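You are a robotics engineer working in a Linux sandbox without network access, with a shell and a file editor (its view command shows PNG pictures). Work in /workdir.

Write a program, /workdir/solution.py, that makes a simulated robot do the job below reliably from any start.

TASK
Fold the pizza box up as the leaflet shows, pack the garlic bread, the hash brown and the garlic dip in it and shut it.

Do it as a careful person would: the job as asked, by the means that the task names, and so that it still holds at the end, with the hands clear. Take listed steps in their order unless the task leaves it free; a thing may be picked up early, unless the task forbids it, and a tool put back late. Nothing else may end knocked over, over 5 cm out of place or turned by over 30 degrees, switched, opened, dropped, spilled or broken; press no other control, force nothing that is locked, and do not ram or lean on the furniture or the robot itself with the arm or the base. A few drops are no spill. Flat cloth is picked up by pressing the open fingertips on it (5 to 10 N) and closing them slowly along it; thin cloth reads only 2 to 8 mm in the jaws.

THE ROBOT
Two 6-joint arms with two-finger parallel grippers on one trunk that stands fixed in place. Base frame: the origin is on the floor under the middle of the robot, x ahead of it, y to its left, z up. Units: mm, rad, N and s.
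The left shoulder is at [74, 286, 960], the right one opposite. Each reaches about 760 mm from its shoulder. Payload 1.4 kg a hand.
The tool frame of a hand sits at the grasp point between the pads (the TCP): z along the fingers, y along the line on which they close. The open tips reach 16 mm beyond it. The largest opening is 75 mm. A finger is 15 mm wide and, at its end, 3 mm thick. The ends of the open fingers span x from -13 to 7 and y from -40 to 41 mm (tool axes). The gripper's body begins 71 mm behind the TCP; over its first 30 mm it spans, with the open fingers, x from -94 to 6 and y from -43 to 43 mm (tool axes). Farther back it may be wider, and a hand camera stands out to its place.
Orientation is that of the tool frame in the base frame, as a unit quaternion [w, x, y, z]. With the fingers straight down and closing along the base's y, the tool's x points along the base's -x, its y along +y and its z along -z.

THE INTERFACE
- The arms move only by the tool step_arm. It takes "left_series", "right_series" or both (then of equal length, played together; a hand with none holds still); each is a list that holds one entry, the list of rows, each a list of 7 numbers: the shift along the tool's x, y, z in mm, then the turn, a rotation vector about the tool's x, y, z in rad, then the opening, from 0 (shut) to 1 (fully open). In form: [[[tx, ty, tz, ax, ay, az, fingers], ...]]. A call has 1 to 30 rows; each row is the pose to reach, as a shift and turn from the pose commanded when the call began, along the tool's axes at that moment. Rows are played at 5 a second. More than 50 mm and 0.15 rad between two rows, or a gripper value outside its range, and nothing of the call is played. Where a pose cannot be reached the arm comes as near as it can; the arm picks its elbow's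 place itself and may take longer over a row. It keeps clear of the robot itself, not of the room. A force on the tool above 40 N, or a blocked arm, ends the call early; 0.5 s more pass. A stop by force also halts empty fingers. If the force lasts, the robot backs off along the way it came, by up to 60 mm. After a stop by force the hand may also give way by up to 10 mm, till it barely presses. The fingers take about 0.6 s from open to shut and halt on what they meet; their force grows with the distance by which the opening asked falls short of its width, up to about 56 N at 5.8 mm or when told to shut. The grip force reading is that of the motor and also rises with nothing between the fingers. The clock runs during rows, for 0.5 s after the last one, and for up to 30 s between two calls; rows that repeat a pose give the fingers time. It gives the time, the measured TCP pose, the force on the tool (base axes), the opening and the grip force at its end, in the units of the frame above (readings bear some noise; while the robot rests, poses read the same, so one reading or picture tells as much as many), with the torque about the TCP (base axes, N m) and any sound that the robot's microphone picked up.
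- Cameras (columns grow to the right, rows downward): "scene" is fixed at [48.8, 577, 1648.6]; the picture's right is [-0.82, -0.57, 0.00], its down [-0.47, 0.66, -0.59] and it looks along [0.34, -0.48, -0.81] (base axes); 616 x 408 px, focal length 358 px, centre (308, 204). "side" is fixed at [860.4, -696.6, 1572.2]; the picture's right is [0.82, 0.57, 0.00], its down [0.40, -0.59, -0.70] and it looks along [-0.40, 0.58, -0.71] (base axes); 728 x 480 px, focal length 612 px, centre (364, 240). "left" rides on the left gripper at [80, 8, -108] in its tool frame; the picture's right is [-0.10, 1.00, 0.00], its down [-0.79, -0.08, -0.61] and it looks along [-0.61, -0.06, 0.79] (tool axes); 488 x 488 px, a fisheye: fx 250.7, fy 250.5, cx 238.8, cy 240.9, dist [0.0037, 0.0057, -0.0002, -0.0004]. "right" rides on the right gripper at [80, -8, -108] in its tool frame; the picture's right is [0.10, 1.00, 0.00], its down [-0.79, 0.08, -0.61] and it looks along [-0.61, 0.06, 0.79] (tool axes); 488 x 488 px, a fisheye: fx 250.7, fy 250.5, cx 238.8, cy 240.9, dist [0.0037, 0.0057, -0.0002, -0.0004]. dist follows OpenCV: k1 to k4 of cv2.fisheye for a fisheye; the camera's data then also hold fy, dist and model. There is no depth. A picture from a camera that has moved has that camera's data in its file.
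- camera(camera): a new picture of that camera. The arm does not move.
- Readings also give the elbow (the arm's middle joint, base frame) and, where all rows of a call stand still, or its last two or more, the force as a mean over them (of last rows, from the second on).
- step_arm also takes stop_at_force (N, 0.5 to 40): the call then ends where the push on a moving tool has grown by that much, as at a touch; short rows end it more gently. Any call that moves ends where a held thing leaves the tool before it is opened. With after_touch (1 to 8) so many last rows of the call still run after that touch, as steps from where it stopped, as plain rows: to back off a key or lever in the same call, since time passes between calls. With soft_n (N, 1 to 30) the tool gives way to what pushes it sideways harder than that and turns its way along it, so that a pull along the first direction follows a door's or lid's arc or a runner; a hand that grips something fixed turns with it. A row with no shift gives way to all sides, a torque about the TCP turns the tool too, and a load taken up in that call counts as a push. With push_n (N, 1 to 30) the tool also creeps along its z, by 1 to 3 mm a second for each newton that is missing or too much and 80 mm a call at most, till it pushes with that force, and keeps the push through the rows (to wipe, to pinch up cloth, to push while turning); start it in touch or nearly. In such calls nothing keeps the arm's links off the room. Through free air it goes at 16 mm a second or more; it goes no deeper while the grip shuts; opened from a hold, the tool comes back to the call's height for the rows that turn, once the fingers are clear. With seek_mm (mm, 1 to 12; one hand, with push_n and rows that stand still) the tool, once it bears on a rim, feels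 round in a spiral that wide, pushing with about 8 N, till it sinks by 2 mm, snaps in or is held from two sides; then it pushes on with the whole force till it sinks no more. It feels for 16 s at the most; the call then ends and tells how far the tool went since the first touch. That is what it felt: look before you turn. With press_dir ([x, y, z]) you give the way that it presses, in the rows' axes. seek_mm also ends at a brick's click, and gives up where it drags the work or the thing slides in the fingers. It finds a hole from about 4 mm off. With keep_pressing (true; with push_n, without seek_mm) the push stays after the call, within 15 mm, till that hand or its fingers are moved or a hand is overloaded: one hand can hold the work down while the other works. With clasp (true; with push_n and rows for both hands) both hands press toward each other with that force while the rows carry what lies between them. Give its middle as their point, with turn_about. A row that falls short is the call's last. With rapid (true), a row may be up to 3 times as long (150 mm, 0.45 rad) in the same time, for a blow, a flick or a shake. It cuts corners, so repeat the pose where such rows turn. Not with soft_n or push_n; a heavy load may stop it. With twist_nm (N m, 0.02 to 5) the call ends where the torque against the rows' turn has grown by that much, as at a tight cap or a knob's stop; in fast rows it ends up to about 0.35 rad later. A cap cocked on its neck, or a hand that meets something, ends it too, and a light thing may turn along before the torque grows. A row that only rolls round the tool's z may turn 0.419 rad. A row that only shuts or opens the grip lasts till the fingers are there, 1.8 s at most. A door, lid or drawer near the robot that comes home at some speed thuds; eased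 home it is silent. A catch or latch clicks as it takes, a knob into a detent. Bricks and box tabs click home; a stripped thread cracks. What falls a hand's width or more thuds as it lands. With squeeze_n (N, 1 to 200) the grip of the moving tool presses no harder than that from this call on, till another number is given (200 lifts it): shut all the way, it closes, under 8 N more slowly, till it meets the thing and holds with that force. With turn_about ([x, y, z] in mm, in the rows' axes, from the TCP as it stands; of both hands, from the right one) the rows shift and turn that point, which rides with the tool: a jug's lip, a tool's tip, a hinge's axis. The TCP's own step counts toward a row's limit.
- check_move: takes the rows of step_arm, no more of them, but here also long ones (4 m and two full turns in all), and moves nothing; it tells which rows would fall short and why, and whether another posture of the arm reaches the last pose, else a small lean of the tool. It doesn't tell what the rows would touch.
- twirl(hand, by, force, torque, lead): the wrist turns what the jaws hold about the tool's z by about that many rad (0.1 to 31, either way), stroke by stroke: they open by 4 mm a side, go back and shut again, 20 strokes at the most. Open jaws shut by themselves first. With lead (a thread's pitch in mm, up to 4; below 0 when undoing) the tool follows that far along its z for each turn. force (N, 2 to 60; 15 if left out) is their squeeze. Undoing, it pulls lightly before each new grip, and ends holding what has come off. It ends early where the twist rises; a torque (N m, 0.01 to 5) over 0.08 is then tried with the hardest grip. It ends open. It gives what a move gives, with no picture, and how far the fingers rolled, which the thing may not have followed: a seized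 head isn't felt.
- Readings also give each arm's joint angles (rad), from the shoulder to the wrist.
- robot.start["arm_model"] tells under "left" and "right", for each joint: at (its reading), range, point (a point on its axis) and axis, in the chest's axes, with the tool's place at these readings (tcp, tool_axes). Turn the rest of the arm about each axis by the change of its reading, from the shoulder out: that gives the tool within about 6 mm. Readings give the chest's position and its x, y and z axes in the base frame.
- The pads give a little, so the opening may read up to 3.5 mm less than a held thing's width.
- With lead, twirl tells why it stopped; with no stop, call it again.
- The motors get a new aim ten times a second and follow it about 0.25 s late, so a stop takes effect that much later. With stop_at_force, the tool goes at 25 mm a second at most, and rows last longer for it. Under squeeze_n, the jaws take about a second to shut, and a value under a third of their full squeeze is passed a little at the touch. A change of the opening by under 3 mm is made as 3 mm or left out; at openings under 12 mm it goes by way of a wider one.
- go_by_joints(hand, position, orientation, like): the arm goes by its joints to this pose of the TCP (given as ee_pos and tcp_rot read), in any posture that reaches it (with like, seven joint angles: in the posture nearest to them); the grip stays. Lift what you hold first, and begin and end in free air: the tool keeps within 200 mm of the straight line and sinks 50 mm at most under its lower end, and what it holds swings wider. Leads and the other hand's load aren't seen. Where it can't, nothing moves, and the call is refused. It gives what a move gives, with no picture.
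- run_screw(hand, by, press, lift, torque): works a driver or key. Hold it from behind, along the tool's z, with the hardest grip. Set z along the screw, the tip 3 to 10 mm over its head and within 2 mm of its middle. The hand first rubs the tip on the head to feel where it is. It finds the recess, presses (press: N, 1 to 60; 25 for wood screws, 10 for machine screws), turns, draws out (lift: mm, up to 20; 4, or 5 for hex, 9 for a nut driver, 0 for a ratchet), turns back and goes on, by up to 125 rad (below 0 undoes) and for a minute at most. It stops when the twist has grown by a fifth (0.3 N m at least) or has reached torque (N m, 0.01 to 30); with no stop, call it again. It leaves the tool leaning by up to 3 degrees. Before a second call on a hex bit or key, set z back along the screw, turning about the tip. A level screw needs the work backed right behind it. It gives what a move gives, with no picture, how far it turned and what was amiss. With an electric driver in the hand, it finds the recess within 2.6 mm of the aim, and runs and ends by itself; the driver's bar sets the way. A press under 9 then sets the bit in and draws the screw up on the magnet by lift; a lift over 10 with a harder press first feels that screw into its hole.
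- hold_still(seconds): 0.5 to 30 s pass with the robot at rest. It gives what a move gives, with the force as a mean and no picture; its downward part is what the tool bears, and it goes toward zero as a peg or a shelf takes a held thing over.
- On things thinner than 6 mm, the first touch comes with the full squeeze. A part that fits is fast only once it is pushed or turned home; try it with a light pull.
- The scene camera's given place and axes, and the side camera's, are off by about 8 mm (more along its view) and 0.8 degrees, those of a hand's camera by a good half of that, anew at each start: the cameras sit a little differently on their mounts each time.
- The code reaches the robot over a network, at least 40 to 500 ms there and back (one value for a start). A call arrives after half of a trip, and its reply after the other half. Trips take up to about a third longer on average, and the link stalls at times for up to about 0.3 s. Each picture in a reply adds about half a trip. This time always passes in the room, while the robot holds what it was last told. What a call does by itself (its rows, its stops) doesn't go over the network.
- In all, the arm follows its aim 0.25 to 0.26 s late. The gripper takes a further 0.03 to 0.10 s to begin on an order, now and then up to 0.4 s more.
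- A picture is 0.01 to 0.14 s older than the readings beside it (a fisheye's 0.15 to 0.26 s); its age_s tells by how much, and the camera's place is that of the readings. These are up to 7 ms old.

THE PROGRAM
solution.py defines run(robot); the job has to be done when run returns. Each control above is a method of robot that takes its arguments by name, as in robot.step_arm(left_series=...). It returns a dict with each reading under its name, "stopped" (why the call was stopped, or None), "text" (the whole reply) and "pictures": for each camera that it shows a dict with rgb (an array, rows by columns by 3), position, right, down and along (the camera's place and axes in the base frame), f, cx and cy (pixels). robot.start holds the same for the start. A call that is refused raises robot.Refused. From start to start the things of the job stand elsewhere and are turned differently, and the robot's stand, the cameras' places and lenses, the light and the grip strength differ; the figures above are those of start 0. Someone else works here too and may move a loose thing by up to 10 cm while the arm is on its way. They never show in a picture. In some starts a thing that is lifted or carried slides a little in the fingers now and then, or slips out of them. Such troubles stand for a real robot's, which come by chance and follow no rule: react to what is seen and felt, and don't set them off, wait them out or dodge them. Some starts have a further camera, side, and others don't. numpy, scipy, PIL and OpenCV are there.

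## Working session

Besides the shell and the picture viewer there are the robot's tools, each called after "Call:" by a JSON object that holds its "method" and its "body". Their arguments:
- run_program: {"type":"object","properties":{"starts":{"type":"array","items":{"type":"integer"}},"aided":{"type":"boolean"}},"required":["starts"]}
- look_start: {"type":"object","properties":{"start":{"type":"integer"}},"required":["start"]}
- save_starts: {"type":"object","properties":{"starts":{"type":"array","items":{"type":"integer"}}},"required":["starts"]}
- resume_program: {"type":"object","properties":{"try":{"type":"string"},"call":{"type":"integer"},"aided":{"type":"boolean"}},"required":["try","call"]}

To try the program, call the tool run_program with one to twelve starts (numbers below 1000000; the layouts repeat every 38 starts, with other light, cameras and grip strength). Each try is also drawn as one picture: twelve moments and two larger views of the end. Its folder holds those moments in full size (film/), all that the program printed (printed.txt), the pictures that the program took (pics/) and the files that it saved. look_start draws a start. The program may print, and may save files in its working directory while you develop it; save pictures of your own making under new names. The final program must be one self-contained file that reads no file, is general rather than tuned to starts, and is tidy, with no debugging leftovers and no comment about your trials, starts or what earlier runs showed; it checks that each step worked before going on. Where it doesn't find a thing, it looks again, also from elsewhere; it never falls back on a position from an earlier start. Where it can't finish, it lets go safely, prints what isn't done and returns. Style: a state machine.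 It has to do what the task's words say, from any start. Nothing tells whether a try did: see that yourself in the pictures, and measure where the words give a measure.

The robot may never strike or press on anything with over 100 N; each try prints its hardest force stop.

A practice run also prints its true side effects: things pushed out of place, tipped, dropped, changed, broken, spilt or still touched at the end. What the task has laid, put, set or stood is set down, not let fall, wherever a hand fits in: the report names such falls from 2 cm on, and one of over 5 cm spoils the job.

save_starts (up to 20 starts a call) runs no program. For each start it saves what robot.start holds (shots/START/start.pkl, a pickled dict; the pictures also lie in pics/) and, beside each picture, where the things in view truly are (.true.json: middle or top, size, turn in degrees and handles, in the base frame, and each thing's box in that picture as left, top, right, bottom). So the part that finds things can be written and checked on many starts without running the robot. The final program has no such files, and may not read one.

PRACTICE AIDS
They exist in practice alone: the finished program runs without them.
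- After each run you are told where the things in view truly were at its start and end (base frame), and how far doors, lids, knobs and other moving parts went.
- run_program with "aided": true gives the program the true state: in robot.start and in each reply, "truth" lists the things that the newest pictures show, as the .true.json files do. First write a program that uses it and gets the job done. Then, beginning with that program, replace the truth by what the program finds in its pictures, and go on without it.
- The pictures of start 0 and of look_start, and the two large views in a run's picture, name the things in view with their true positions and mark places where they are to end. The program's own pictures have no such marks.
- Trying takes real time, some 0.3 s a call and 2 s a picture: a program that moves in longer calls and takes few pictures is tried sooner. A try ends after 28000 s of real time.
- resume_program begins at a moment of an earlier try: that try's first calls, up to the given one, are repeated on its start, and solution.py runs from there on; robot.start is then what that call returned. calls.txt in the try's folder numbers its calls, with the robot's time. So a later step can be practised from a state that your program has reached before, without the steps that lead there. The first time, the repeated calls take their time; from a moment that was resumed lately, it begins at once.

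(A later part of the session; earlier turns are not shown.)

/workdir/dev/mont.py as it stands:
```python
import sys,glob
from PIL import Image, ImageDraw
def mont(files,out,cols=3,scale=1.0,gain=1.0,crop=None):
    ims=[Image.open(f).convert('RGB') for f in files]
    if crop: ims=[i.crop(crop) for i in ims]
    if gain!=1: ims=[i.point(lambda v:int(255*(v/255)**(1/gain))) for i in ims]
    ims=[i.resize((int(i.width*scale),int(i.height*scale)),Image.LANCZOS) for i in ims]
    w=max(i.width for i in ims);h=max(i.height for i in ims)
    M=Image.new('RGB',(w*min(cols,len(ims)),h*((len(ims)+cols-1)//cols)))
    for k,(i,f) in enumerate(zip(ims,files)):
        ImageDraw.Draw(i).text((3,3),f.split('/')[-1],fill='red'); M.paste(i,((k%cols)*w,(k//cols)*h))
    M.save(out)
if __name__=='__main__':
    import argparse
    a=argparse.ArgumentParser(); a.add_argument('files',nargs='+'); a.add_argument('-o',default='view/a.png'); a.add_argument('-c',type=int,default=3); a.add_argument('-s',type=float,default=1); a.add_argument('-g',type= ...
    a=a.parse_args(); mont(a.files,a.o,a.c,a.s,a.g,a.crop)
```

Call:
{"method": "run_program", "body": {"starts": [3073,3074,3077,3078,3080,3082,3084,3086,3087,3091,3093,3097], "aided": true}}

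```text
start 3073: the program ran to its end; ended at 1027 s after 391 calls; force stops 0; side effects: none; picture: runs/082_start3073/film.png
truly, at the start (base frame, mm): pizza box middle [445.0, 169.0, 741.0], turned 10.0 degrees; garlic bread middle [441.0, -165.0, 760.0], turned 94.0 degrees; pizza box inside top [445.0, 171.0, 743.0], turned 10.0 degrees; hash brown middle [531.0, -175.0, 759.0], turned 84.0 degrees; garlic dip middle [614.0, -155.0, 764.0], turned 102.0 degrees; order board middle [526.0, -165.0, 745.0], turned 90.0 degrees; pizza box left side middle [321.0, 146.0, 741.0], turned to 0.0 degrees (shut 90.0, open 0.0); pizza box left front ear middle [346.0, 16.0, 741.0], turned to -0.0 degrees (shut 90.0, open 0.0); pizza box left back ear middle [298.0, 274.0, 741.0], turned to 0.0 degrees (shut 90.0, open 0.0); pizza box inner wall middle [479.0, -13.0, 741.0], turned to 0.0 degrees (shut 90.0, open 0.0); pizza box wall top middle [474.0, 13.0, 741.0], turned to 0.0 degrees (shut 90.0, open 0.0); pizza box front wall middle [469.0, 40.0, 741.0], turned to -0.0 degrees (shut 90.0, open 0.0); pizza box back wall middle [421.0, 298.0, 741.0], turned to 0.0 degrees (shut 90.0, open 0.0); pizza box left lid wing middle [284.0, 403.0, 741.0], turned to 0.0 degrees (shut 90.0, open 0.0); pizza box right side middle [569.0, 192.0, 741.0], turned to 0.0 degrees (shut 90.0, open 0.0); pizza box lid middle [399.0, 421.0, 741.0], turned to 0.0 degrees (shut 90.0, open 0.0)
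truly, at the end (base frame, mm): pizza box middle [383.0, 181.0, 741.0], turned -10.0 degrees; garlic bread middle [424.0, 168.0, 753.0], turned 80.0 degrees; pizza box inside top [384.0, 183.0, 743.0], turned -10.0 degrees; hash brown middle [349.0, 232.0, 752.0], turned 94.0 degrees; garlic dip middle [335.0, 153.0, 757.0], turned -158.0 degrees; pizza box left back ear middle [328.0, 296.0, 766.0], turned to 89.4 degrees (shut 90.0, open 0.0); pizza box back wall middle [402.0, 287.0, 766.0], turned to 87.5 degrees (shut 90.0, open 0.0); pizza box left lid wing middle [289.0, 203.0, 767.0], turned to 91.6 degrees (shut 90.0, open 0.0); pizza box left side middle [283.0, 199.0, 766.0], turned to 89.7 degrees (shut 90.0, open 0.0); pizza box lid middle [385.0, 188.0, 786.0], turned to 94.4 degrees (shut 90.0, open 0.0); pizza box right back ear middle [475.0, 270.0, 766.0], turned to 89.4 degrees (shut 90.0, open 0.0); order board middle [526.0, -165.0, 745.0], turned 90.0 degrees
truly, parts that move: pizza box left side turns from 90 (shut) to 0 (open) degrees: 0 at the start, -0.1 to 133.3 on the way, 89.7 at the end; pizza box left front ear turns from 90 (shut) to 0 (open) degrees: -0 at the start, -0 to 149.6 on the way, 89.6 at the end; pizza box left back ear turns from 90 (shut) to 0 (open) degrees: 0 at the start, -0.2 to 149.1 on the way, 89.4 at the end; pizza box inner wall turns from 90 (shut) to 0 (open) degrees: 0 at the start, 0 to 110.5 on the way, 85.9 at the end; pizza box wall top turns from 90 (shut) to 0 (open) degrees: 0 at the start, 0 to 97.6 on the way, 93.2 at the end; pizza box front wall turns from 90 (shut) to 0 (open) degrees: -0 at the start, -1.8 to 90.5 on the way, 89.4 at the end; pizza box back wall turns from 90 (shut) to 0 (open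) degrees: 0 at the start, -0.5 to 90.5 on the way, 87.5 at the end; pizza box left lid wing turns from 90 (shut) to 0 (open) degrees: 0 at the start, 0 to 154.1 on the way, 91.6 at the end
pack the hash brown: the hash brown is not where it was
pack the hash brown: the right arm stopped: stopped in row 13 (right hand): the held thing left the tool; the commanded pose is now the measured one
pack the hash brown: the right hand does not hold the hash brown (opening 0 mm)
shut the lid: injected
The box is folded, packed and shut.

start 3074: the program ran to its end; ended at 871 s after 338 calls; force stops 0; side effects: order hash was dropped, not set down; hash brown was let fall 6 cm into its place; picture: runs/082_start3074/film.png
truly, at the start (base frame, mm): pizza box middle [409.0, 217.0, 741.0], turned 8.0 degrees; garlic bread middle [380.0, -212.0, 760.0], turned 116.0 degrees; pizza box inside top [409.0, 219.0, 743.0], turned 8.0 degrees; hash brown middle [468.0, -188.0, 759.0], turned 106.0 degrees; garlic dip middle [537.0, -138.0, 764.0], turned 124.0 degrees; pizza box left side middle [285.0, 199.0, 741.0], turned to 0.0 degrees (shut 90.0, open 0.0); pizza box left front ear middle [304.0, 68.0, 741.0], turned to -0.0 degrees (shut 90.0, open 0.0); pizza box front wall middle [428.0, 88.0, 741.0], turned to -0.0 degrees (shut 90.0, open 0.0); pizza box left back ear middle [266.0, 328.0, 741.0], turned to 0.0 degrees (shut 90.0, open 0.0); pizza box back wall middle [390.0, 347.0, 741.0], turned to -0.0 degrees (shut 90.0, open 0.0); pizza box wall top middle [432.0, 61.0, 741.0], turned to 0.0 degrees (shut 90.0, open 0.0); pizza box inner wall middle [436.0, 34.0, 741.0], turned to 0.0 degrees (shut 90.0, open 0.0); pizza box right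 side middle [534.0, 235.0, 741.0], turned to 0.0 degrees (shut 90.0, open 0.0); pizza box right front ear middle [552.0, 104.0, 741.0], turned to -0.0 degrees (shut 90.0, open 0.0); pizza box right back ear middle [515.0, 364.0, 741.0], turned to 0.0 degrees (shut 90.0, open 0.0); pizza box left lid wing middle [257.0, 458.0, 741.0], turned to 0.0 degrees (shut 90.0, open 0.0)
truly, at the end (base frame, mm): pizza box middle [386.0, 150.0, 741.0], turned -7.0 degrees; garlic bread middle [434.0, 151.0, 753.0], turned -111.0 degrees; pizza box inside top [386.0, 152.0, 743.0], turned -7.0 degrees; hash brown middle [345.0, 153.0, 752.0], turned 83.0 degrees; garlic dip middle [396.0, 84.0, 757.0], turned -153.0 degrees; pizza box left lid wing middle [303.0, 272.0, 881.0], turned to 92.2 degrees (shut 90.0, open 0.0); pizza box lid flap middle [398.0, 253.0, 987.0], turned to 64.7 degrees (shut 90.0, open 0.0); pizza box lid middle [401.0, 280.0, 879.0], turned to 45.8 degrees (shut 90.0, open 0.0); pizza box left back ear middle [324.0, 262.0, 766.0], turned to 88.3 degrees (shut 90.0, open 0.0); pizza box back wall middle [400.0, 272.0, 760.0], turned to 48.7 degrees (shut 90.0, open 0.0); pizza box right lid wing middle [495.0, 249.0, 881.0], turned to 90.9 degrees (shut 90.0, open 0.0); order board middle [459.0, -180.0, 745.0], turned 112.0 degrees; pizza box left side middle [285.0, 162.0, 766.0], turned to 89.9 degrees (shut 90.0, open 0.0); pizza box right back ear middle [472.0, 246.0, 766.0], turned to 86.5 degrees (shut 90.0, open 0.0)
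truly, parts that move: pizza box left side turns from 90 (shut) to 0 (open) degrees: 0 at the start, -0.1 to 133.7 on the way, 89.9 at the end; pizza box left front ear turns from 90 (shut) to 0 (open) degrees: -0 at the start, -0 to 149.4 on the way, 89.6 at the end; pizza box front wall turns from 90 (shut) to 0 (open) degrees: -0 at the start, -1.6 to 90.5 on the way, 89.4 at the end; pizza box left back ear turns from 90 (shut) to 0 (open) degrees: 0 at the start, -0.2 to 148.8 on the way, 88.3 at the end; pizza box back wall turns from 90 (shut) to 0 (open) degrees: -0 at the start, -0.4 to 90.6 on the way, 48.7 at the end; pizza box wall top turns from 90 (shut) to 0 (open) degrees: 0 at the start, 0 to 97.8 on the way, 93.6 at the end; pizza box inner wall turns from 90 (shut) to 0 (open) degrees: 0 at the start, 0 to 109.8 on the way, 85.5 at the end; pizza box right side turns from 90 (shut) to 0 (open) degrees: 0 at the start, -0.2 to 150 on the way, 89.6 at the end
pack the garlic bread: the garlic bread has moved
pack the hash brown: the right hand does not hold the hash brown (opening 0 mm)
shut the lid: injected
The box is folded, packed and shut.

start 3077: the program ran to its end; ended at 979 s after 341 calls; force stops 0; side effects: order hash was dropped, not set down; hash brown was let fall 6 cm into its place; picture: runs/082_start3077/film.png
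truly, at the start (base frame, mm): pizza box middle [453.0, 68.0, 741.0], turned 20.0 degrees; garlic bread middle [641.0, -404.0, 760.0], turned -138.0 degrees; pizza box inside top [453.0, 70.0, 743.0], turned 20.0 degrees; hash brown middle [594.0, -327.0, 759.0], turned -148.0 degrees; garlic dip middle [527.0, -274.0, 764.0], turned -130.0 degrees; pizza box left side middle [335.0, 25.0, 741.0], turned to 0.0 degrees (shut 90.0, open 0.0); pizza box left back ear middle [291.0, 148.0, 741.0], turned to 0.0 degrees (shut 90.0, open 0.0); pizza box left front ear middle [380.0, -99.0, 741.0], turned to -0.0 degrees (shut 90.0, open 0.0); pizza box back wall middle [409.0, 191.0, 741.0], turned to 0.0 degrees (shut 90.0, open 0.0); pizza box front wall middle [498.0, -55.0, 741.0], turned to -0.0 degrees (shut 90.0, open 0.0); pizza box left lid wing middle [256.0, 273.0, 741.0], turned to 0.0 degrees (shut 90.0, open 0.0); pizza box wall top middle [507.0, -81.0, 741.0], turned to 0.0 degrees (shut 90.0, open 0.0); pizza box inner wall middle [516.0, -106.0, 741.0], turned to 0.0 degrees (shut 90.0, open 0.0); pizza box lid middle [367.0, 309.0, 741.0], turned to 0.0 degrees (shut 90.0, open 0.0); pizza box right side middle [572.0, 110.0, 741.0], turned to 0.0 degrees (shut 90.0, open 0.0); order board middle [589.0, -337.0, 745.0], turned -142.0 degrees
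truly, at the end (base frame, mm): pizza box middle [383.0, 154.0, 741.0], turned -5.0 degrees; garlic bread middle [425.0, 149.0, 753.0], turned -96.0 degrees; pizza box inside top [383.0, 155.0, 743.0], turned -5.0 degrees; hash brown middle [342.0, 149.0, 752.0], turned -96.0 degrees; garlic dip middle [329.0, 219.0, 757.0], turned -26.0 degrees; pizza box lid flap middle [402.0, 357.0, 973.0], turned to 77.2 degrees (shut 90.0, open 0.0); pizza box left lid wing middle [302.0, 327.0, 878.0], turned to 92.6 degrees (shut 90.0, open 0.0); pizza box lid middle [400.0, 334.0, 868.0], turned to 24.9 degrees (shut 90.0, open 0.0); pizza box right lid wing middle [494.0, 309.0, 878.0], turned to 91.4 degrees (shut 90.0, open 0.0); pizza box left back ear middle [318.0, 264.0, 766.0], turned to 87.6 degrees (shut 90.0, open 0.0); pizza box back wall middle [394.0, 277.0, 758.0], turned to 42.3 degrees (shut 90.0, open 0.0); pizza box right back ear middle [467.0, 251.0, 766.0], turned to 86.0 degrees (shut 90.0, open 0.0); pizza box left side middle [281.0, 163.0, 766.0], turned to 89.7 degrees (shut 90.0, open 0.0); order board middle [589.0, -337.0, 745.0], turned -142.0 degrees
truly, parts that move: pizza box left side turns from 90 (shut) to 0 (open) degrees: 0 at the start, -0.1 to 133.4 on the way, 89.7 at the end; pizza box left back ear turns from 90 (shut) to 0 (open) degrees: 0 at the start, -0.3 to 147.4 on the way, 87.6 at the end; pizza box left front ear turns from 90 (shut) to 0 (open) degrees: -0 at the start, -0 to 149.4 on the way, 89.6 at the end; pizza box back wall turns from 90 (shut) to 0 (open) degrees: 0 at the start, -0.7 to 90.5 on the way, 42.3 at the end; pizza box front wall turns from 90 (shut) to 0 (open) degrees: -0 at the start, -1.9 to 90.5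 on the way, 89.4 at the end; pizza box left lid wing turns from 90 (shut) to 0 (open) degrees: 0 at the start, 0 to 155.2 on the way, 92.6 at the end; pizza box wall top turns from 90 (shut) to 0 (open) degrees: 0 at the start, 0 to 96.9 on the way, 93.1 at the end; pizza box inner wall turns from 90 (shut) to 0 (open) degrees: 0 at the start, 0 to 111.4 on the way, 86 at the end
pack the hash brown: the hash brown has moved
pack the hash brown: the right hand does not hold the hash brown (opening 0 mm)
shut the lid: injected
The box is folded, packed and shut.

start 3078: the program ran to its end; ended at 1005 s after 384 calls; force stops 1, the hardest at 46 N; side effects: order hash was dropped, not set down; hash brown was let fall 5 cm into its place; picture: runs/082_start3078/film.png
truly, at the start (base frame, mm): pizza box middle [433.0, 95.0, 741.0], turned 11.0 degrees; garlic bread middle [609.0, -292.0, 760.0], turned -103.0 degrees; pizza box inside top [432.0, 97.0, 743.0], turned 11.0 degrees; hash brown middle [526.0, -255.0, 759.0], turned -113.0 degrees; garlic dip middle [441.0, -250.0, 764.0], turned -95.0 degrees; pizza box left side middle [309.0, 70.0, 741.0], turned to 0.0 degrees (shut 90.0, open 0.0); pizza box left back ear middle [284.0, 198.0, 741.0], turned to 0.0 degrees (shut 90.0, open 0.0); pizza box left front ear middle [336.0, -59.0, 741.0], turned to -0.0 degrees (shut 90.0, open 0.0); pizza box back wall middle [407.0, 223.0, 741.0], turned to -0.0 degrees (shut 90.0, open 0.0); pizza box front wall middle [458.0, -33.0, 741.0], turned to -0.0 degrees (shut 90.0, open 0.0); pizza box wall top middle [464.0, -60.0, 741.0], turned to 0.0 degrees (shut 90.0, open 0.0); order board middle [528.0, -266.0, 745.0], turned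 -107.0 degrees; pizza box inner wall middle [469.0, -86.0, 741.0], turned to 0.0 degrees (shut 90.0, open 0.0); pizza box right side middle [556.0, 120.0, 741.0], turned to 0.0 degrees (shut 90.0, open 0.0); pizza box left lid wing middle [268.0, 327.0, 741.0], turned to 0.0 degrees (shut 90.0, open 0.0); pizza box right back ear middle [530.0, 248.0, 741.0], turned to 0.0 degrees (shut 90.0, open 0.0)
truly, at the end (base frame, mm): pizza box middle [379.0, 150.0, 741.0], turned -6.0 degrees; garlic bread middle [422.0, 145.0, 753.0], turned -97.0 degrees; pizza box inside top [379.0, 152.0, 743.0], turned -6.0 degrees; hash brown middle [342.0, 147.0, 752.0], turned -93.0 degrees; garlic dip middle [328.0, 211.0, 757.0], turned 7.0 degrees; pizza box left back ear middle [316.0, 261.0, 766.0], turned to 89.5 degrees (shut 90.0, open 0.0); pizza box back wall middle [390.0, 256.0, 766.0], turned to 89.1 degrees (shut 90.0, open 0.0); pizza box left lid wing middle [284.0, 163.0, 767.0], turned to 91.9 degrees (shut 90.0, open 0.0); order board middle [528.0, -266.0, 745.0], turned -107.0 degrees; pizza box left side middle [278.0, 161.0, 766.0], turned to 89.8 degrees (shut 90.0, open 0.0); pizza box right back ear middle [464.0, 245.0, 766.0], turned to 89.5 degrees (shut 90.0, open 0.0); pizza box lid middle [380.0, 156.0, 787.0], turned to 92.6 degrees (shut 90.0, open 0.0)
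truly, parts that move: pizza box left side turns from 90 (shut) to 0 (open) degrees: 0 at the start, -0.1 to 132.8 on the way, 89.8 at the end; pizza box left back ear turns from 90 (shut) to 0 (open) degrees: 0 at the start, -0.7 to 148.6 on the way, 89.5 at the end; pizza box left front ear turns from 90 (shut) to 0 (open) degrees: -0 at the start, -0 to 149.4 on the way, 89.6 at the end; pizza box back wall turns from 90 (shut) to 0 (open) degrees: -0 at the start, -0.8 to 90.5 on the way, 89.1 at the end; pizza box front wall turns from 90 (shut) to 0 (open) degrees: -0 at the start, -2.7 to 90.5 on the way, 89.4 at the end; pizza box wall top turns from 90 (shut) to 0 (open) degrees: 0 at the start, 0 to 96.9 on the way, 93.2 at the end; pizza box inner wall turns from 90 (shut) to 0 (open) degrees: 0 at the start, 0 to 110.2 on the way, 85.9 at the end; pizza box right side turns from 90 (shut) to 0 (open) degrees: 0 at the start, -0.1 to 149.5 on the way, 89.8 at the end
pack the hash brown: the right hand does not hold the hash brown (opening 0 mm)
pack the garlic dip: the garlic dip is not where it was
shut the lid: injected
shut the lid: the left arm stopped: stopped in row 17 (left hand): the force on the tool passed its limit at 46 N (the readings are from after the stop); the commanded pose is now the measured one
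The box is folded, packed and shut.

start 3080: the program ran to its end; ended at 1009 s after 386 calls; force stops 0; side effects: none; picture: runs/082_start3080/film.png
truly, at the start (base frame, mm): pizza box middle [373.0, 127.0, 741.0], turned -5.0 degrees; garlic bread middle [394.0, -213.0, 760.0], turned -11.0 degrees; pizza box inside top [373.0, 129.0, 743.0], turned -5.0 degrees; hash brown middle [361.0, -298.0, 759.0], turned -21.0 degrees; garlic dip middle [359.0, -383.0, 764.0], turned -3.0 degrees; order board middle [372.0, -296.0, 745.0], turned -15.0 degrees; pizza box left front ear middle [237.0, 6.0, 741.0], turned to -0.0 degrees (shut 90.0, open 0.0); pizza box left side middle [248.0, 138.0, 741.0], turned to 0.0 degrees (shut 90.0, open 0.0); pizza box front wall middle [362.0, -3.0, 741.0], turned to -0.0 degrees (shut 90.0, open 0.0); pizza box wall top middle [360.0, -31.0, 741.0], turned to 0.0 degrees (shut 90.0, open 0.0); pizza box inner wall middle [357.0, -57.0, 741.0], turned to 0.0 degrees (shut 90.0, open 0.0); pizza box left back ear middle [259.0, 267.0, 741.0], turned to 0.0 degrees (shut 90.0, open 0.0); pizza box back wall middle [384.0, 257.0, 741.0], turned to -0.0 degrees (shut 90.0, open 0.0); pizza box right front ear middle [487.0, -16.0, 741.0], turned to -0.0 degrees (shut 90.0, open 0.0); pizza box right side middle [498.0, 116.0, 741.0], turned to 0.0 degrees (shut 90.0, open 0.0); pizza box right back ear middle [509.0, 246.0, 741.0], turned to 0.0 degrees (shut 90.0, open 0.0)
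truly, at the end (base frame, mm): pizza box middle [375.0, 145.0, 741.0], turned -16.0 degrees; garlic bread middle [415.0, 135.0, 753.0], turned 60.0 degrees; pizza box inside top [375.0, 147.0, 743.0], turned -16.0 degrees; hash brown middle [347.0, 203.0, 752.0], turned 75.0 degrees; garlic dip middle [323.0, 114.0, 757.0], turned 91.0 degrees; order board middle [372.0, -296.0, 745.0], turned -15.0 degrees; pizza box left back ear middle [331.0, 265.0, 766.0], turned to 89.4 degrees (shut 90.0, open 0.0); pizza box back wall middle [404.0, 249.0, 766.0], turned to 87.5 degrees (shut 90.0, open 0.0); pizza box left lid wing middle [283.0, 176.0, 767.0], turned to 91.8 degrees (shut 90.0, open 0.0); pizza box left side middle [277.0, 173.0, 766.0], turned to 89.8 degrees (shut 90.0, open 0.0); pizza box right back ear middle [474.0, 225.0, 766.0], turned to 89.4 degrees (shut 90.0, open 0.0); pizza box lid middle [377.0, 152.0, 786.0], turned to 94.4 degrees (shut 90.0, open 0.0)
truly, parts that move: pizza box left front ear turns from 90 (shut) to 0 (open) degrees: -0 at the start, -0 to 149 on the way, 89.6 at the end; pizza box left side turns from 90 (shut) to 0 (open) degrees: 0 at the start, -0.1 to 133.9 on the way, 89.8 at the end; pizza box front wall turns from 90 (shut) to 0 (open) degrees: -0 at the start, -2.2 to 90.6 on the way, 89.4 at the end; pizza box wall top turns from 90 (shut) to 0 (open) degrees: 0 at the start, 0 to 97.7 on the way, 94.6 at the end; pizza box inner wall turns from 90 (shut) to 0 (open) degrees: 0 at the start, 0 to 110.3 on the way, 84.5 at the end; pizza box left back ear turns from 90 (shut) to 0 (open) degrees: 0 at the start, -0.6 to 148 on the way, 89.4 at the end; pizza box back wall turns from 90 (shut) to 0 (open) degrees: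 -0 at the start, -0.5 to 90.4 on the way, 87.5 at the end; pizza box right front ear turns from 90 (shut) to 0 (open) degrees: -0 at the start, -35.9 to 140.5 on the way, 89.6 at the end
pack the hash brown: the right arm stopped: stopped in row 9 (right hand): the held thing left the tool; the commanded pose is now the measured one
pack the hash brown: the hash brown has moved
pack the hash brown: the right hand does not hold the hash brown (opening 0 mm)
shut the lid: injected
The box is folded, packed and shut.

start 3082: the program ran to its end; ended at 1140 s after 406 calls; force stops 0; side effects: none; picture: runs/082_start3082/film.png
truly, at the start (base frame, mm): pizza box middle [470.0, 69.0, 741.0], turned -12.0 degrees; garlic bread middle [458.0, -395.0, 760.0], turned -166.0 degrees; pizza box inside top [470.0, 70.0, 743.0], turned -12.0 degrees; hash brown middle [452.0, -304.0, 759.0], turned -176.0 degrees; garlic dip middle [417.0, -226.0, 764.0], turned -158.0 degrees; pizza box left front ear middle [319.0, -35.0, 741.0], turned to 0.0 degrees (shut 90.0, open 0.0); order board middle [443.0, -311.0, 745.0], turned -170.0 degrees; pizza box left side middle [347.0, 95.0, 741.0], turned to 0.0 degrees (shut 90.0, open 0.0); pizza box inner wall middle [431.0, -112.0, 741.0], turned to 0.0 degrees (shut 90.0, open 0.0); pizza box front wall middle [443.0, -59.0, 741.0], turned to -0.0 degrees (shut 90.0, open 0.0); pizza box wall top middle [437.0, -86.0, 741.0], turned to -0.0 degrees (shut 90.0, open 0.0); pizza box left back ear middle [374.0, 222.0, 741.0], turned to 0.0 degrees (shut 90.0, open 0.0); pizza box back wall middle [497.0, 197.0, 741.0], turned to -0.0 degrees (shut 90.0, open 0.0); pizza box right front ear middle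 [565.0, -87.0, 741.0], turned to -0.0 degrees (shut 90.0, open 0.0); pizza box right side middle [593.0, 42.0, 741.0], turned to 0.0 degrees (shut 90.0, open 0.0); pizza box left lid wing middle [410.0, 347.0, 741.0], turned to 0.0 degrees (shut 90.0, open 0.0)
truly, at the end (base frame, mm): pizza box middle [362.0, 119.0, 741.0], turned -16.0 degrees; garlic bread middle [406.0, 109.0, 753.0], turned 74.0 degrees; pizza box inside top [362.0, 121.0, 743.0], turned -16.0 degrees; hash brown middle [335.0, 170.0, 752.0], turned -107.0 degrees; garlic dip middle [314.0, 88.0, 757.0], turned -50.0 degrees; order board middle [443.0, -311.0, 745.0], turned -170.0 degrees; pizza box left back ear middle [320.0, 240.0, 765.0], turned to 89.4 degrees (shut 90.0, open 0.0); pizza box back wall middle [392.0, 222.0, 766.0], turned to 87.6 degrees (shut 90.0, open 0.0); pizza box left lid wing middle [271.0, 151.0, 767.0], turned to 92.1 degrees (shut 90.0, open 0.0); pizza box left side middle [265.0, 148.0, 766.0], turned to 90.0 degrees (shut 90.0, open 0.0); pizza box right back ear middle [463.0, 197.0, 765.0], turned to 89.4 degrees (shut 90.0, open 0.0); pizza box lid middle [364.0, 126.0, 786.0], turned to 94.3 degrees (shut 90.0, open 0.0)
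truly, parts that move: pizza box left front ear turns from 90 (shut) to 0 (open) degrees: 0 at the start, 0 to 149 on the way, 89.6 at the end; pizza box left side turns from 90 (shut) to 0 (open) degrees: 0 at the start, 0 to 133.2 on the way, 90 at the end; pizza box inner wall turns from 90 (shut) to 0 (open) degrees: 0 at the start, -0.1 to 109.6 on the way, 84.7 at the end; pizza box front wall turns from 90 (shut) to 0 (open) degrees: -0 at the start, -2.2 to 90.5 on the way, 89.4 at the end; pizza box wall top turns from 90 (shut) to 0 (open) degrees: -0 at the start, -0 to 100.7 on the way, 94.4 at the end; pizza box left back ear turns from 90 (shut) to 0 (open) degrees: 0 at the start, -0.5 to 148.4 on the way, 89.4 at the end; pizza box back wall turns from 90 (shut) to 0 (open) degrees: -0 at the start, -0.6 to 90.5 on the way, 87.6 at the end; pizza box right front ear turns from 90 (shut) to 0 (open) degrees: -0 at the start, -38.2 to 147.5 on the way, 89.6 at the end
pack the garlic bread: the right arm stopped: stopped in row 6 (right hand): the held thing left the tool; the commanded pose is now the measured one
pack the garlic bread: the right hand does not hold the garlic bread (opening 0 mm)
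pack the hash brown: the hash brown has moved
pack the garlic dip: the garlic dip is not where it was
shut the lid: injected
The box is folded, packed and shut.

start 3084: the program ran to its end; ended at 914 s after 347 calls; force stops 0; side effects: order hash was dropped, not set down; hash brown was let fall 6 cm into its place; picture: runs/082_start3084/film.png
truly, at the start (base frame, mm): pizza box middle [458.0, 164.0, 741.0], turned 18.0 degrees; garlic bread middle [481.0, -169.0, 760.0], turned 88.0 degrees; pizza box inside top [458.0, 166.0, 743.0], turned 18.0 degrees; hash brown middle [569.0, -188.0, 759.0], turned 78.0 degrees; garlic dip middle [654.0, -177.0, 764.0], turned 96.0 degrees; pizza box left side middle [339.0, 125.0, 741.0], turned to 0.0 degrees (shut 90.0, open 0.0); pizza box left front ear middle [379.0, -1.0, 741.0], turned to -0.0 degrees (shut 90.0, open 0.0); pizza box left back ear middle [299.0, 249.0, 741.0], turned to 0.0 degrees (shut 90.0, open 0.0); pizza box front wall middle [498.0, 39.0, 741.0], turned to -0.0 degrees (shut 90.0, open 0.0); pizza box wall top middle [507.0, 13.0, 741.0], turned to 0.0 degrees (shut 90.0, open 0.0); pizza box back wall middle [418.0, 288.0, 741.0], turned to -0.0 degrees (shut 90.0, open 0.0); pizza box inner wall middle [515.0, -12.0, 741.0], turned to 0.0 degrees (shut 90.0, open 0.0); pizza box left lid wing middle [268.0, 375.0, 741.0], turned to 0.0 degrees (shut 90.0, open 0.0); pizza box right side middle [578.0, 203.0, 741.0], turned to 0.0 degrees (shut 90.0, open 0.0); pizza box right front ear middle [618.0, 76.0, 741.0], turned to -0.0 degrees (shut 90.0, open 0.0); pizza box lid middle [380.0, 408.0, 741.0], turned to 0.0 degrees (shut 90.0, open 0.0)
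truly, at the end (base frame, mm): pizza box middle [367.0, 119.0, 741.0], turned -15.0 degrees; garlic bread middle [408.0, 109.0, 753.0], turned 75.0 degrees; pizza box inside top [367.0, 120.0, 743.0], turned -15.0 degrees; hash brown middle [321.0, 106.0, 752.0], turned 75.0 degrees; garlic dip middle [356.0, 178.0, 757.0], turned 150.0 degrees; pizza box left lid wing middle [304.0, 256.0, 882.0], turned to 91.5 degrees (shut 90.0, open 0.0); pizza box lid flap middle [397.0, 228.0, 985.0], turned to 75.4 degrees (shut 90.0, open 0.0); pizza box lid middle [402.0, 250.0, 879.0], turned to 43.2 degrees (shut 90.0, open 0.0); pizza box left back ear middle [322.0, 239.0, 766.0], turned to 88.4 degrees (shut 90.0, open 0.0); pizza box back wall middle [399.0, 237.0, 760.0], turned to 48.4 degrees (shut 90.0, open 0.0); pizza box right lid wing middle [490.0, 206.0, 882.0], turned to 91.7 degrees (shut 90.0, open 0.0); pizza box left side middle [269.0, 145.0, 766.0], turned to 89.8 degrees (shut 90.0, open 0.0); pizza box right back ear middle [466.0, 200.0, 766.0], turned to 86.6 degrees (shut 90.0, open 0.0)
truly, parts that move: pizza box left side turns from 90 (shut) to 0 (open) degrees: 0 at the start, -0.1 to 133.7 on the way, 89.8 at the end; pizza box left front ear turns from 90 (shut) to 0 (open) degrees: -0 at the start, -0 to 149.1 on the way, 89.6 at the end; pizza box left back ear turns from 90 (shut) to 0 (open) degrees: 0 at the start, -0.6 to 148.9 on the way, 88.4 at the end; pizza box front wall turns from 90 (shut) to 0 (open) degrees: -0 at the start, -2.3 to 90.5 on the way, 89.4 at the end; pizza box wall top turns from 90 (shut) to 0 (open) degrees: 0 at the start, 0 to 97.3 on the way, 93.8 at the end; pizza box back wall turns from 90 (shut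) to 0 (open) degrees: -0 at the start, -0.5 to 90.5 on the way, 48.4 at the end; pizza box inner wall turns from 90 (shut) to 0 (open) degrees: 0 at the start, 0 to 111.1 on the way, 85.3 at the end; pizza box left lid wing turns from 90 (shut) to 0 (open) degrees: 0 at the start, 0 to 153.5 on the way, 91.5 at the end
pack the hash brown: the right hand does not hold the hash brown (opening 0 mm)
shut the lid: injected
The box is folded, packed and shut.

start 3086: the program ran to its end; ended at 1036 s after 354 calls; force stops 0; side effects: order bread was dropped, not set down; garlic bread was let fall 6 cm into its place; picture: runs/082_start3086/film.png
truly, at the start (base frame, mm): pizza box middle [325.0, 158.0, 741.0], turned 28.0 degrees; garlic bread middle [404.0, -220.0, 760.0], turned -21.0 degrees; pizza box inside top [325.0, 159.0, 743.0], turned 28.0 degrees; hash brown middle [358.0, -298.0, 759.0], turned -31.0 degrees; garlic dip middle [341.0, -382.0, 764.0], turned -13.0 degrees; pizza box left front ear middle [276.0, -18.0, 741.0], turned to 0.0 degrees (shut 90.0, open 0.0); order board middle [369.0, -298.0, 745.0], turned -25.0 degrees; pizza box left side middle [214.0, 99.0, 741.0], turned to 0.0 degrees (shut 90.0, open 0.0); pizza box front wall middle [387.0, 42.0, 741.0], turned to -0.0 degrees (shut 90.0, open 0.0); pizza box wall top middle [399.0, 18.0, 741.0], turned to 0.0 degrees (shut 90.0, open 0.0); pizza box inner wall middle [412.0, -6.0, 741.0], turned to 0.0 degrees (shut 90.0, open 0.0); pizza box left back ear middle [154.0, 214.0, 741.0], turned to 0.0 degrees (shut 90.0, open 0.0); pizza box right front ear middle [498.0, 100.0, 741.0], turned to -0.0 degrees (shut 90.0, open 0.0); pizza box back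 wall middle [264.0, 273.0, 741.0], turned to -0.0 degrees (shut 90.0, open 0.0); pizza box right side middle [436.0, 217.0, 741.0], turned to 0.0 degrees (shut 90.0, open 0.0); pizza box right back ear middle [375.0, 332.0, 741.0], turned to 0.0 degrees (shut 90.0, open 0.0)
truly, at the end (base frame, mm): pizza box middle [364.0, 142.0, 741.0], turned -5.0 degrees; garlic bread middle [404.0, 102.0, 753.0], turned 85.0 degrees; pizza box inside top [364.0, 144.0, 743.0], turned -5.0 degrees; hash brown middle [326.0, 189.0, 752.0], turned 84.0 degrees; garlic dip middle [316.0, 97.0, 757.0], turned 91.0 degrees; order board middle [369.0, -298.0, 745.0], turned -25.0 degrees; pizza box left back ear middle [299.0, 252.0, 766.0], turned to 89.5 degrees (shut 90.0, open 0.0); pizza box back wall middle [374.0, 249.0, 766.0], turned to 88.2 degrees (shut 90.0, open 0.0); pizza box right back ear middle [448.0, 238.0, 766.0], turned to 89.5 degrees (shut 90.0, open 0.0); pizza box left lid wing middle [268.0, 155.0, 767.0], turned to 91.8 degrees (shut 90.0, open 0.0); pizza box left side middle [262.0, 152.0, 766.0], turned to 89.8 degrees (shut 90.0, open 0.0); pizza box lid middle [364.0, 149.0, 786.0], turned to 93.6 degrees (shut 90.0, open 0.0)
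truly, parts that move: pizza box left front ear turns from 90 (shut) to 0 (open) degrees: 0 at the start, 0 to 148.8 on the way, 89.6 at the end; pizza box left side turns from 90 (shut) to 0 (open) degrees: 0 at the start, -0.1 to 132.9 on the way, 89.8 at the end; pizza box front wall turns from 90 (shut) to 0 (open) degrees: -0 at the start, -2.3 to 90.5 on the way, 89.4 at the end; pizza box wall top turns from 90 (shut) to 0 (open) degrees: 0 at the start, 0 to 100.5 on the way, 93.7 at the end; pizza box inner wall turns from 90 (shut) to 0 (open) degrees: 0 at the start, 0 to 110.5 on the way, 85.4 at the end; pizza box left back ear turns from 90 (shut) to 0 (open) degrees: 0 at the start, -0.5 to 148.5 on the way, 89.5 at the end; pizza box right front ear turns from 90 (shut) to 0 (open) degrees: -0 at the start, -35.6 to 147 on the way, 89.6 at the end; pizza box back wall turns from 90 (shut) to 0 (open) degrees: -0 at the start, -0.3 to 90.2 on the way, 88.2 at the end
pack the garlic bread: the right hand does not hold the garlic bread (opening 0 mm)
shut the lid: injected
The box is folded, packed and shut.

start 3087: the program ran to its end; ended at 1197 s after 383 calls; force stops 0; side effects: order bread was dropped, not set down; garlic bread was let fall 6 cm into its place; picture: runs/082_start3087/film.png
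truly, at the start (base frame, mm): pizza box middle [438.0, 237.0, 741.0], turned 33.0 degrees; garlic bread middle [419.0, -239.0, 760.0], turned 163.0 degrees; pizza box inside top [437.0, 239.0, 743.0], turned 33.0 degrees; hash brown middle [461.0, -159.0, 759.0], turned 153.0 degrees; garlic dip middle [472.0, -74.0, 764.0], turned 171.0 degrees; pizza box left side middle [333.0, 168.0, 741.0], turned to 0.0 degrees (shut 90.0, open 0.0); pizza box left back ear middle [262.0, 277.0, 741.0], turned to 0.0 degrees (shut 90.0, open 0.0); pizza box back wall middle [366.0, 347.0, 741.0], turned to -0.0 degrees (shut 90.0, open 0.0); pizza box left front ear middle [406.0, 58.0, 741.0], turned to 0.0 degrees (shut 90.0, open 0.0); pizza box front wall middle [510.0, 128.0, 741.0], turned to -0.0 degrees (shut 90.0, open 0.0); pizza box wall top middle [525.0, 105.0, 741.0], turned to 0.0 degrees (shut 90.0, open 0.0); pizza box right side middle [543.0, 307.0, 741.0], turned to 0.0 degrees (shut 90.0, open 0.0); pizza box inner wall middle [540.0, 83.0, 741.0], turned to 0.0 degrees (shut 90.0, open 0.0); pizza box left lid wing middle [198.0, 390.0, 741.0], turned to 0.0 degrees (shut 90.0, open 0.0); pizza box right back ear middle [471.0, 415.0, 741.0], turned to 0.0 degrees (shut 90.0, open 0.0); pizza box lid middle [297.0, 452.0, 741.0], turned to -0.0 degrees (shut 90.0, open 0.0)
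truly, at the end (base frame, mm): pizza box middle [404.0, 177.0, 741.0], turned 2.0 degrees; garlic bread middle [448.0, 150.0, 753.0], turned -104.0 degrees; pizza box inside top [404.0, 179.0, 743.0], turned 2.0 degrees; hash brown middle [362.0, 221.0, 752.0], turned -73.0 degrees; garlic dip middle [366.0, 137.0, 757.0], turned -78.0 degrees; pizza box lid flap middle [399.0, 354.0, 980.0], turned to 77.4 degrees (shut 90.0, open 0.0); pizza box left lid wing middle [303.0, 325.0, 881.0], turned to 92.4 degrees (shut 90.0, open 0.0); pizza box lid middle [399.0, 345.0, 873.0], turned to 30.7 degrees (shut 90.0, open 0.0); pizza box right lid wing middle [496.0, 331.0, 881.0], turned to 91.4 degrees (shut 90.0, open 0.0); pizza box left back ear middle [326.0, 279.0, 765.0], turned to 88.5 degrees (shut 90.0, open 0.0); pizza box back wall middle [400.0, 301.0, 758.0], turned to 44.1 degrees (shut 90.0, open 0.0); pizza box right back ear middle [475.0, 285.0, 766.0], turned to 86.3 degrees (shut 90.0, open 0.0); pizza box left side middle [303.0, 174.0, 766.0], turned to 90.0 degrees (shut 90.0, open 0.0); order board middle [450.0, -160.0, 745.0], turned 159.0 degrees
truly, parts that move: pizza box left side turns from 90 (shut) to 0 (open) degrees: 0 at the start, -0.1 to 134 on the way, 90 at the end; pizza box left back ear turns from 90 (shut) to 0 (open) degrees: 0 at the start, -0.5 to 148.8 on the way, 88.5 at the end; pizza box back wall turns from 90 (shut) to 0 (open) degrees: -0 at the start, -0.5 to 90.5 on the way, 44.1 at the end; pizza box left front ear turns from 90 (shut) to 0 (open) degrees: 0 at the start, 0 to 149 on the way, 89.6 at the end; pizza box front wall turns from 90 (shut) to 0 (open) degrees: -0 at the start, -1.5 to 90.5 on the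 way, 89.4 at the end; pizza box wall top turns from 90 (shut) to 0 (open) degrees: 0 at the start, 0 to 97.9 on the way, 93.1 at the end; pizza box right side turns from 90 (shut) to 0 (open) degrees: 0 at the start, -0.1 to 150.3 on the way, 89.8 at the end; pizza box inner wall turns from 90 (shut) to 0 (open) degrees: 0 at the start, 0 to 111.1 on the way, 86 at the end
pack the garlic bread: the right hand does not hold the garlic bread (opening 1 mm)
pack the hash brown: the right arm stopped: stopped in row 12 (right hand): the held thing left the tool; the commanded pose is now the measured one
shut the lid: injected
The box is folded, packed and shut.

start 3091: the program ran to its end; ended at 944 s after 342 calls; force stops 0; side effects: order bread was dropped, not set down; garlic bread was let fall 7 cm into its place; picture: runs/082_start3091/film.png
truly, at the start (base frame, mm): pizza box middle [487.0, 83.0, 741.0], turned -1.0 degrees; garlic bread middle [406.0, -301.0, 760.0], turned 93.0 degrees; pizza box inside top [487.0, 85.0, 743.0], turned -1.0 degrees; hash brown middle [496.0, -313.0, 759.0], turned 83.0 degrees; garlic dip middle [579.0, -295.0, 764.0], turned 101.0 degrees; pizza box left side middle [361.0, 85.0, 741.0], turned to 0.0 degrees (shut 90.0, open 0.0); order board middle [491.0, -303.0, 745.0], turned 89.0 degrees; pizza box left front ear middle [359.0, -47.0, 741.0], turned to -0.0 degrees (shut 90.0, open 0.0); pizza box left back ear middle [363.0, 216.0, 741.0], turned to 0.0 degrees (shut 90.0, open 0.0); pizza box inner wall middle [483.0, -102.0, 741.0], turned to 0.0 degrees (shut 90.0, open 0.0); pizza box wall top middle [484.0, -75.0, 741.0], turned to 0.0 degrees (shut 90.0, open 0.0); pizza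 box front wall middle [484.0, -48.0, 741.0], turned to -0.0 degrees (shut 90.0, open 0.0); pizza box back wall middle [489.0, 214.0, 741.0], turned to -0.0 degrees (shut 90.0, open 0.0); pizza box left lid wing middle [375.0, 345.0, 741.0], turned to 0.0 degrees (shut 90.0, open 0.0); pizza box right front ear middle [610.0, -51.0, 741.0], turned to -0.0 degrees (shut 90.0, open 0.0); pizza box right side middle [612.0, 81.0, 741.0], turned to 0.0 degrees (shut 90.0, open 0.0)
truly, at the end (base frame, mm): pizza box middle [374.0, 114.0, 741.0], turned -14.0 degrees; garlic bread middle [407.0, 73.0, 753.0], turned 76.0 degrees; pizza box inside top [374.0, 116.0, 743.0], turned -14.0 degrees; hash brown middle [343.0, 170.0, 752.0], turned 76.0 degrees; garlic dip middle [322.0, 86.0, 757.0], turned -164.0 degrees; pizza box left back ear middle [327.0, 233.0, 766.0], turned to 89.4 degrees (shut 90.0, open 0.0); order board middle [491.0, -303.0, 745.0], turned 89.0 degrees; pizza box back wall middle [401.0, 219.0, 766.0], turned to 87.5 degrees (shut 90.0, open 0.0); pizza box left lid wing middle [282.0, 143.0, 767.0], turned to 91.9 degrees (shut 90.0, open 0.0); pizza box left side middle [276.0, 140.0, 766.0], turned to 89.8 degrees (shut 90.0, open 0.0); pizza box right back ear middle [472.0, 196.0, 766.0], turned to 89.4 degrees (shut 90.0, open 0.0); pizza box lid middle [376.0, 121.0, 786.0], turned to 94.4 degrees (shut 90.0, open 0.0)
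truly, parts that move: pizza box left side turns from 90 (shut) to 0 (open) degrees: 0 at the start, -0.2 to 133.5 on the way, 89.8 at the end; pizza box left front ear turns from 90 (shut) to 0 (open) degrees: -0 at the start, -0 to 149.1 on the way, 89.6 at the end; pizza box left back ear turns from 90 (shut) to 0 (open) degrees: 0 at the start, -0.6 to 149 on the way, 89.4 at the end; pizza box inner wall turns from 90 (shut) to 0 (open) degrees: 0 at the start, 0 to 110.6 on the way, 85.4 at the end; pizza box wall top turns from 90 (shut) to 0 (open) degrees: 0 at the start, 0 to 97.2 on the way, 93.7 at the end; pizza box front wall turns from 90 (shut) to 0 (open) degrees: -0 at the start, -2.4 to 90.5 on the way, 89.4 at the end; pizza box back wall turns from 90 (shut) to 0 (open) degrees: -0 at the start, -0.4 to 90.5 on the way, 87.5 at the end; pizza box left lid wing turns from 90 (shut) to 0 (open) degrees: 0 at the start, 0 to 154.6 on the way, 91.9 at the end
pack the garlic bread: the right hand does not hold the garlic bread (opening 0 mm)
shut the lid: injected
The box is folded, packed and shut.

start 3093: the program ran to its end; ended at 1003 s after 354 calls; force stops 0; side effects: none; picture: runs/082_start3093/film.png
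truly, at the start (base frame, mm): pizza box middle [411.0, 174.0, 741.0], turned -16.0 degrees; garlic bread middle [358.0, -179.0, 760.0], turned 38.0 degrees; pizza box inside top [411.0, 176.0, 743.0], turned -16.0 degrees; hash brown middle [399.0, -260.0, 759.0], turned 28.0 degrees; garlic dip middle [462.0, -318.0, 764.0], turned 46.0 degrees; pizza box front wall middle [376.0, 48.0, 741.0], turned to -0.0 degrees (shut 90.0, open 0.0); pizza box left front ear middle [254.0, 80.0, 741.0], turned to -0.0 degrees (shut 90.0, open 0.0); pizza box wall top middle [368.0, 22.0, 741.0], turned to 0.0 degrees (shut 90.0, open 0.0); pizza box inner wall middle [361.0, -4.0, 741.0], turned to 0.0 degrees (shut 90.0, open 0.0); pizza box left side middle [290.0, 208.0, 741.0], turned to 0.0 degrees (shut 90.0, open 0.0); pizza box right front ear middle [496.0, 13.0, 741.0], turned to -0.0 degrees (shut 90.0, open 0.0); pizza box right side middle [532.0, 140.0, 741.0], turned to 0.0 degrees (shut 90.0, open 0.0); order board middle [405.0, -250.0, 745.0], turned 34.0 degrees; pizza box back wall middle [446.0, 300.0, 741.0], turned to -0.0 degrees (shut 90.0, open 0.0); pizza box left back ear middle [325.0, 333.0, 741.0], turned to 0.0 degrees (shut 90.0, open 0.0); pizza box right back ear middle [567.0, 266.0, 741.0], turned to 0.0 degrees (shut 90.0, open 0.0)
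truly, at the end (base frame, mm): pizza box middle [381.0, 136.0, 741.0], turned -12.0 degrees; garlic bread middle [424.0, 130.0, 753.0], turned 77.0 degrees; pizza box inside top [381.0, 138.0, 743.0], turned -12.0 degrees; hash brown middle [349.0, 192.0, 752.0], turned 78.0 degrees; garlic dip middle [332.0, 104.0, 757.0], turned 144.0 degrees; pizza box left lid wing middle [317.0, 303.0, 881.0], turned to 91.8 degrees (shut 90.0, open 0.0); pizza box lid flap middle [416.0, 310.0, 980.0], turned to 78.0 degrees (shut 90.0, open 0.0); pizza box lid middle [414.0, 301.0, 873.0], turned to 30.5 degrees (shut 90.0, open 0.0); order board middle [405.0, -250.0, 745.0], turned 34.0 degrees; pizza box left back ear middle [329.0, 253.0, 766.0], turned to 88.2 degrees (shut 90.0, open 0.0); pizza box right lid wing middle [505.0, 264.0, 881.0], turned to 92.0 degrees (shut 90.0, open 0.0); pizza box back wall middle [406.0, 257.0, 758.0], turned to 44.0 degrees (shut 90.0, open 0.0); pizza box left side middle [281.0, 156.0, 766.0], turned to 89.8 degrees (shut 90.0, open 0.0); pizza box right back ear middle [475.0, 224.0, 766.0], turned to 86.3 degrees (shut 90.0, open 0.0)
truly, parts that move: pizza box front wall turns from 90 (shut) to 0 (open) degrees: -0 at the start, -1.2 to 90.5 on the way, 89.4 at the end; pizza box left front ear turns from 90 (shut) to 0 (open) degrees: -0 at the start, -0 to 149.4 on the way, 89.6 at the end; pizza box wall top turns from 90 (shut) to 0 (open) degrees: 0 at the start, 0 to 101.5 on the way, 93.9 at the end; pizza box inner wall turns from 90 (shut) to 0 (open) degrees: 0 at the start, -0.4 to 110.4 on the way, 85.2 at the end; pizza box left side turns from 90 (shut) to 0 (open) degrees: 0 at the start, -0.1 to 134 on the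 way, 89.8 at the end; pizza box right front ear turns from 90 (shut) to 0 (open) degrees: -0 at the start, -35.6 to 141.4 on the way, 89.6 at the end; pizza box right side turns from 90 (shut) to 0 (open) degrees: 0 at the start, -0.1 to 149.6 on the way, 89.9 at the end; pizza box back wall turns from 90 (shut) to 0 (open) degrees: -0 at the start, -0.5 to 90.4 on the way, 44 at the end
pack the garlic bread: the right arm stopped: stopped in row 8 (right hand): the held thing left the tool; the commanded pose is now the measured one
pack the garlic bread: the right hand does not hold the garlic bread (opening 0 mm)
shut the lid: injected
The box is folded, packed and shut.

start 3097: the program ran to its end; ended at 1042 s after 357 calls; force stops 0; side effects: order hash was dropped, not set down; hash brown was let fall 5 cm into its place; picture: runs/082_start3097/film.png
truly, at the start (base frame, mm): pizza box middle [425.0, 228.0, 741.0], turned -4.0 degrees; garlic bread middle [444.0, -143.0, 760.0], turned 80.0 degrees; pizza box inside top [425.0, 229.0, 743.0], turned -4.0 degrees; hash brown middle [529.0, -175.0, 759.0], turned 70.0 degrees; garlic dip middle [614.0, -176.0, 764.0], turned 88.0 degrees; pizza box left side middle [300.0, 237.0, 741.0], turned to 0.0 degrees (shut 90.0, open 0.0); pizza box left front ear middle [290.0, 105.0, 742.0], turned to 0.0 degrees (shut 90.0, open 0.0); pizza box front wall middle [415.0, 97.0, 741.0], turned to 0.0 degrees (shut 90.0, open 0.0); pizza box wall top middle [413.0, 70.0, 741.0], turned to 0.0 degrees (shut 90.0, open 0.0); pizza box left back ear middle [309.0, 367.0, 742.0], turned to 0.0 degrees (shut 90.0, open 0.0); pizza box inner wall middle [411.0, 43.0, 741.0], turned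 to 0.0 degrees (shut 90.0, open 0.0); pizza box back wall middle [435.0, 358.0, 741.0], turned to 0.0 degrees (shut 90.0, open 0.0); pizza box right side middle [550.0, 218.0, 742.0], turned to 0.0 degrees (shut 90.0, open 0.0); pizza box right front ear middle [540.0, 86.0, 742.0], turned to -0.0 degrees (shut 90.0, open 0.0); pizza box left lid wing middle [328.0, 495.0, 741.0], turned to 0.0 degrees (shut 90.0, open 0.0); pizza box right back ear middle [560.0, 348.0, 742.0], turned to 0.0 degrees (shut 90.0, open 0.0)
truly, at the end (base frame, mm): pizza box middle [377.0, 100.0, 741.0], turned -17.0 degrees; garlic bread middle [421.0, 92.0, 753.0], turned 58.0 degrees; pizza box inside top [378.0, 102.0, 743.0], turned -17.0 degrees; hash brown middle [331.0, 96.0, 752.0], turned 73.0 degrees; garlic dip middle [377.0, 156.0, 757.0], turned 138.0 degrees; pizza box left back ear middle [336.0, 221.0, 766.0], turned to 89.4 degrees (shut 90.0, open 0.0); pizza box back wall middle [409.0, 203.0, 766.0], turned to 87.5 degrees (shut 90.0, open 0.0); pizza box left lid wing middle [286.0, 133.0, 767.0], turned to 90.9 degrees (shut 90.0, open 0.0); pizza box left side middle [280.0, 130.0, 766.0], turned to 89.8 degrees (shut 90.0, open 0.0); pizza box right back ear middle [479.0, 177.0, 765.0], turned to 89.4 degrees (shut 90.0, open 0.0)
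truly, parts that move: pizza box left side turns from 90 (shut) to 0 (open) degrees: 0 at the start, -0.1 to 133.4 on the way, 89.8 at the end; pizza box left front ear turns from 90 (shut) to 0 (open) degrees: 0 at the start, 0 to 149.4 on the way, 89.6 at the end; pizza box front wall turns from 90 (shut) to 0 (open) degrees: 0 at the start, -1.6 to 90.5 on the way, 89.4 at the end; pizza box wall top turns from 90 (shut) to 0 (open) degrees: 0 at the start, 0 to 98.8 on the way, 92.4 at the end; pizza box left back ear turns from 90 (shut) to 0 (open) degrees: 0 at the start, -0.3 to 148.1 on the way, 89.4 at the end; pizza box inner wall turns from 90 (shut) to 0 (open) degrees: 0 at the start, 0 to 110.6 on the way, 86.7 at the end; pizza box back wall turns from 90 (shut) to 0 (open) degrees: 0 at the start, -0.4 to 90.5 on the way, 87.5 at the end; pizza box right side turns from 90 (shut) to 0 (open) degrees: 0 at the start, -0.2 to 149.7 on the way, 90.4 at the end
pack the hash brown: the right hand does not hold the hash brown (opening 0 mm)
shut the lid: injected
The box is folded, packed and shut.
```

```bash
cd /workdir; for s in 3074 3077 3084 3087 3093 3073 3078 3080 3082 3086 3091 3097; do echo "## $s $(grep INJECT runs/082_start$s/log.txt | sed 's/.*}//') $(sed -n '/== shut the lid/,$p' runs/082_start$s/log.txt | grep -v 'plan\|width\|END\|==' | tail -n +2 | sed -E 's/(fe|be|s|w)[+-]=[0-9]+ //g; s/(front|top|inner|flap)=[0-9]+ //g; s/ box .*//; s/\[.*\]//; s/look //' | tr -s ' ' | tr '\n' '|' | cut -c1-330)"; done; python3 dev/mont.py $(for s in 3074 3077 3084 3087 3093 3073; do ls runs/082_start$s/pics/*right.png | tail -1; done) -o view/m.png -c 3
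```

```text
## 3074  [5]  @329 left 22 rows w0.0 F back=91 lid=73| @335 right ok 0.72 129 back 98/81 lid 84/46 flap 84/65| -> back=81 lid=46|
## 3077  [10]  @338 right ok 0.75 122 back 97/82 lid 82/25 flap 88/77| -> back=82 lid=25|
## 3084  [6]  @344 right ok 0.78 124 back 98/48 lid 80/43 flap 88/75| -> back=48 lid=43|
## 3087  [9]  @380 right ok 0.82 118 back 97/90 lid 82/31 flap 88/77| -> back=90 lid=31|
## 3093  [9]  @351 right ok 0.62 101 back 97/90 lid 83/30 flap 88/78| -> back=90 lid=30|
## 3073  [6]  @373 right ok 0.60 115 back 46/79| -> back=79 lid=42| @377 right ok 0.56 125 wide | @388 right ok 0.67 118 | -> back=88 lid=94|
## 3078  [8]  @352 right ok 0.69 139 back 45/79 lid 44/37 flap 76/61| -> back=79 lid=37| @356 right ok 0.59 133 flap 76/61| @366 right ok 0.63 128 back 49/77| -> back=77 lid=39| @370 right ok 0.63 141 | @381 right ok 0.75 122 | -> back=89 lid=93|
## 3080  [7]  @368 right ok 0.67 118 | -> back=46 lid=40| @372 right ok 0.65 161 | @383 right ok 0.77 128 | -> back=88 lid=94|
## 3082  [5]  @388 right ok 0.68 124 back 48/80| -> back=80 lid=44| @392 right ok 0.68 153 | @403 right ok 0.74 122 | -> back=88 lid=94|
## 3086  [10]  @336 right ok 0.69 135 back 40/29| -> back=29 lid=25| @340 right ok 0.70 163 | @351 right ok 0.73 133 lid 88/94| -> back=88 lid=94|
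## 3091  [6]  @324 right ok 0.61 111 | -> back=48 lid=42| @328 right ok 0.46 107 wide | @339 right ok 0.73 113 | -> back=88 lid=94|
## 3097  [5]  @339 right ok 0.68 126 back 48/78| -> back=78 lid=46| @343 right ok 0.65 145 | @354 right ok 0.79 134 | -> back=88 lid=94|
```

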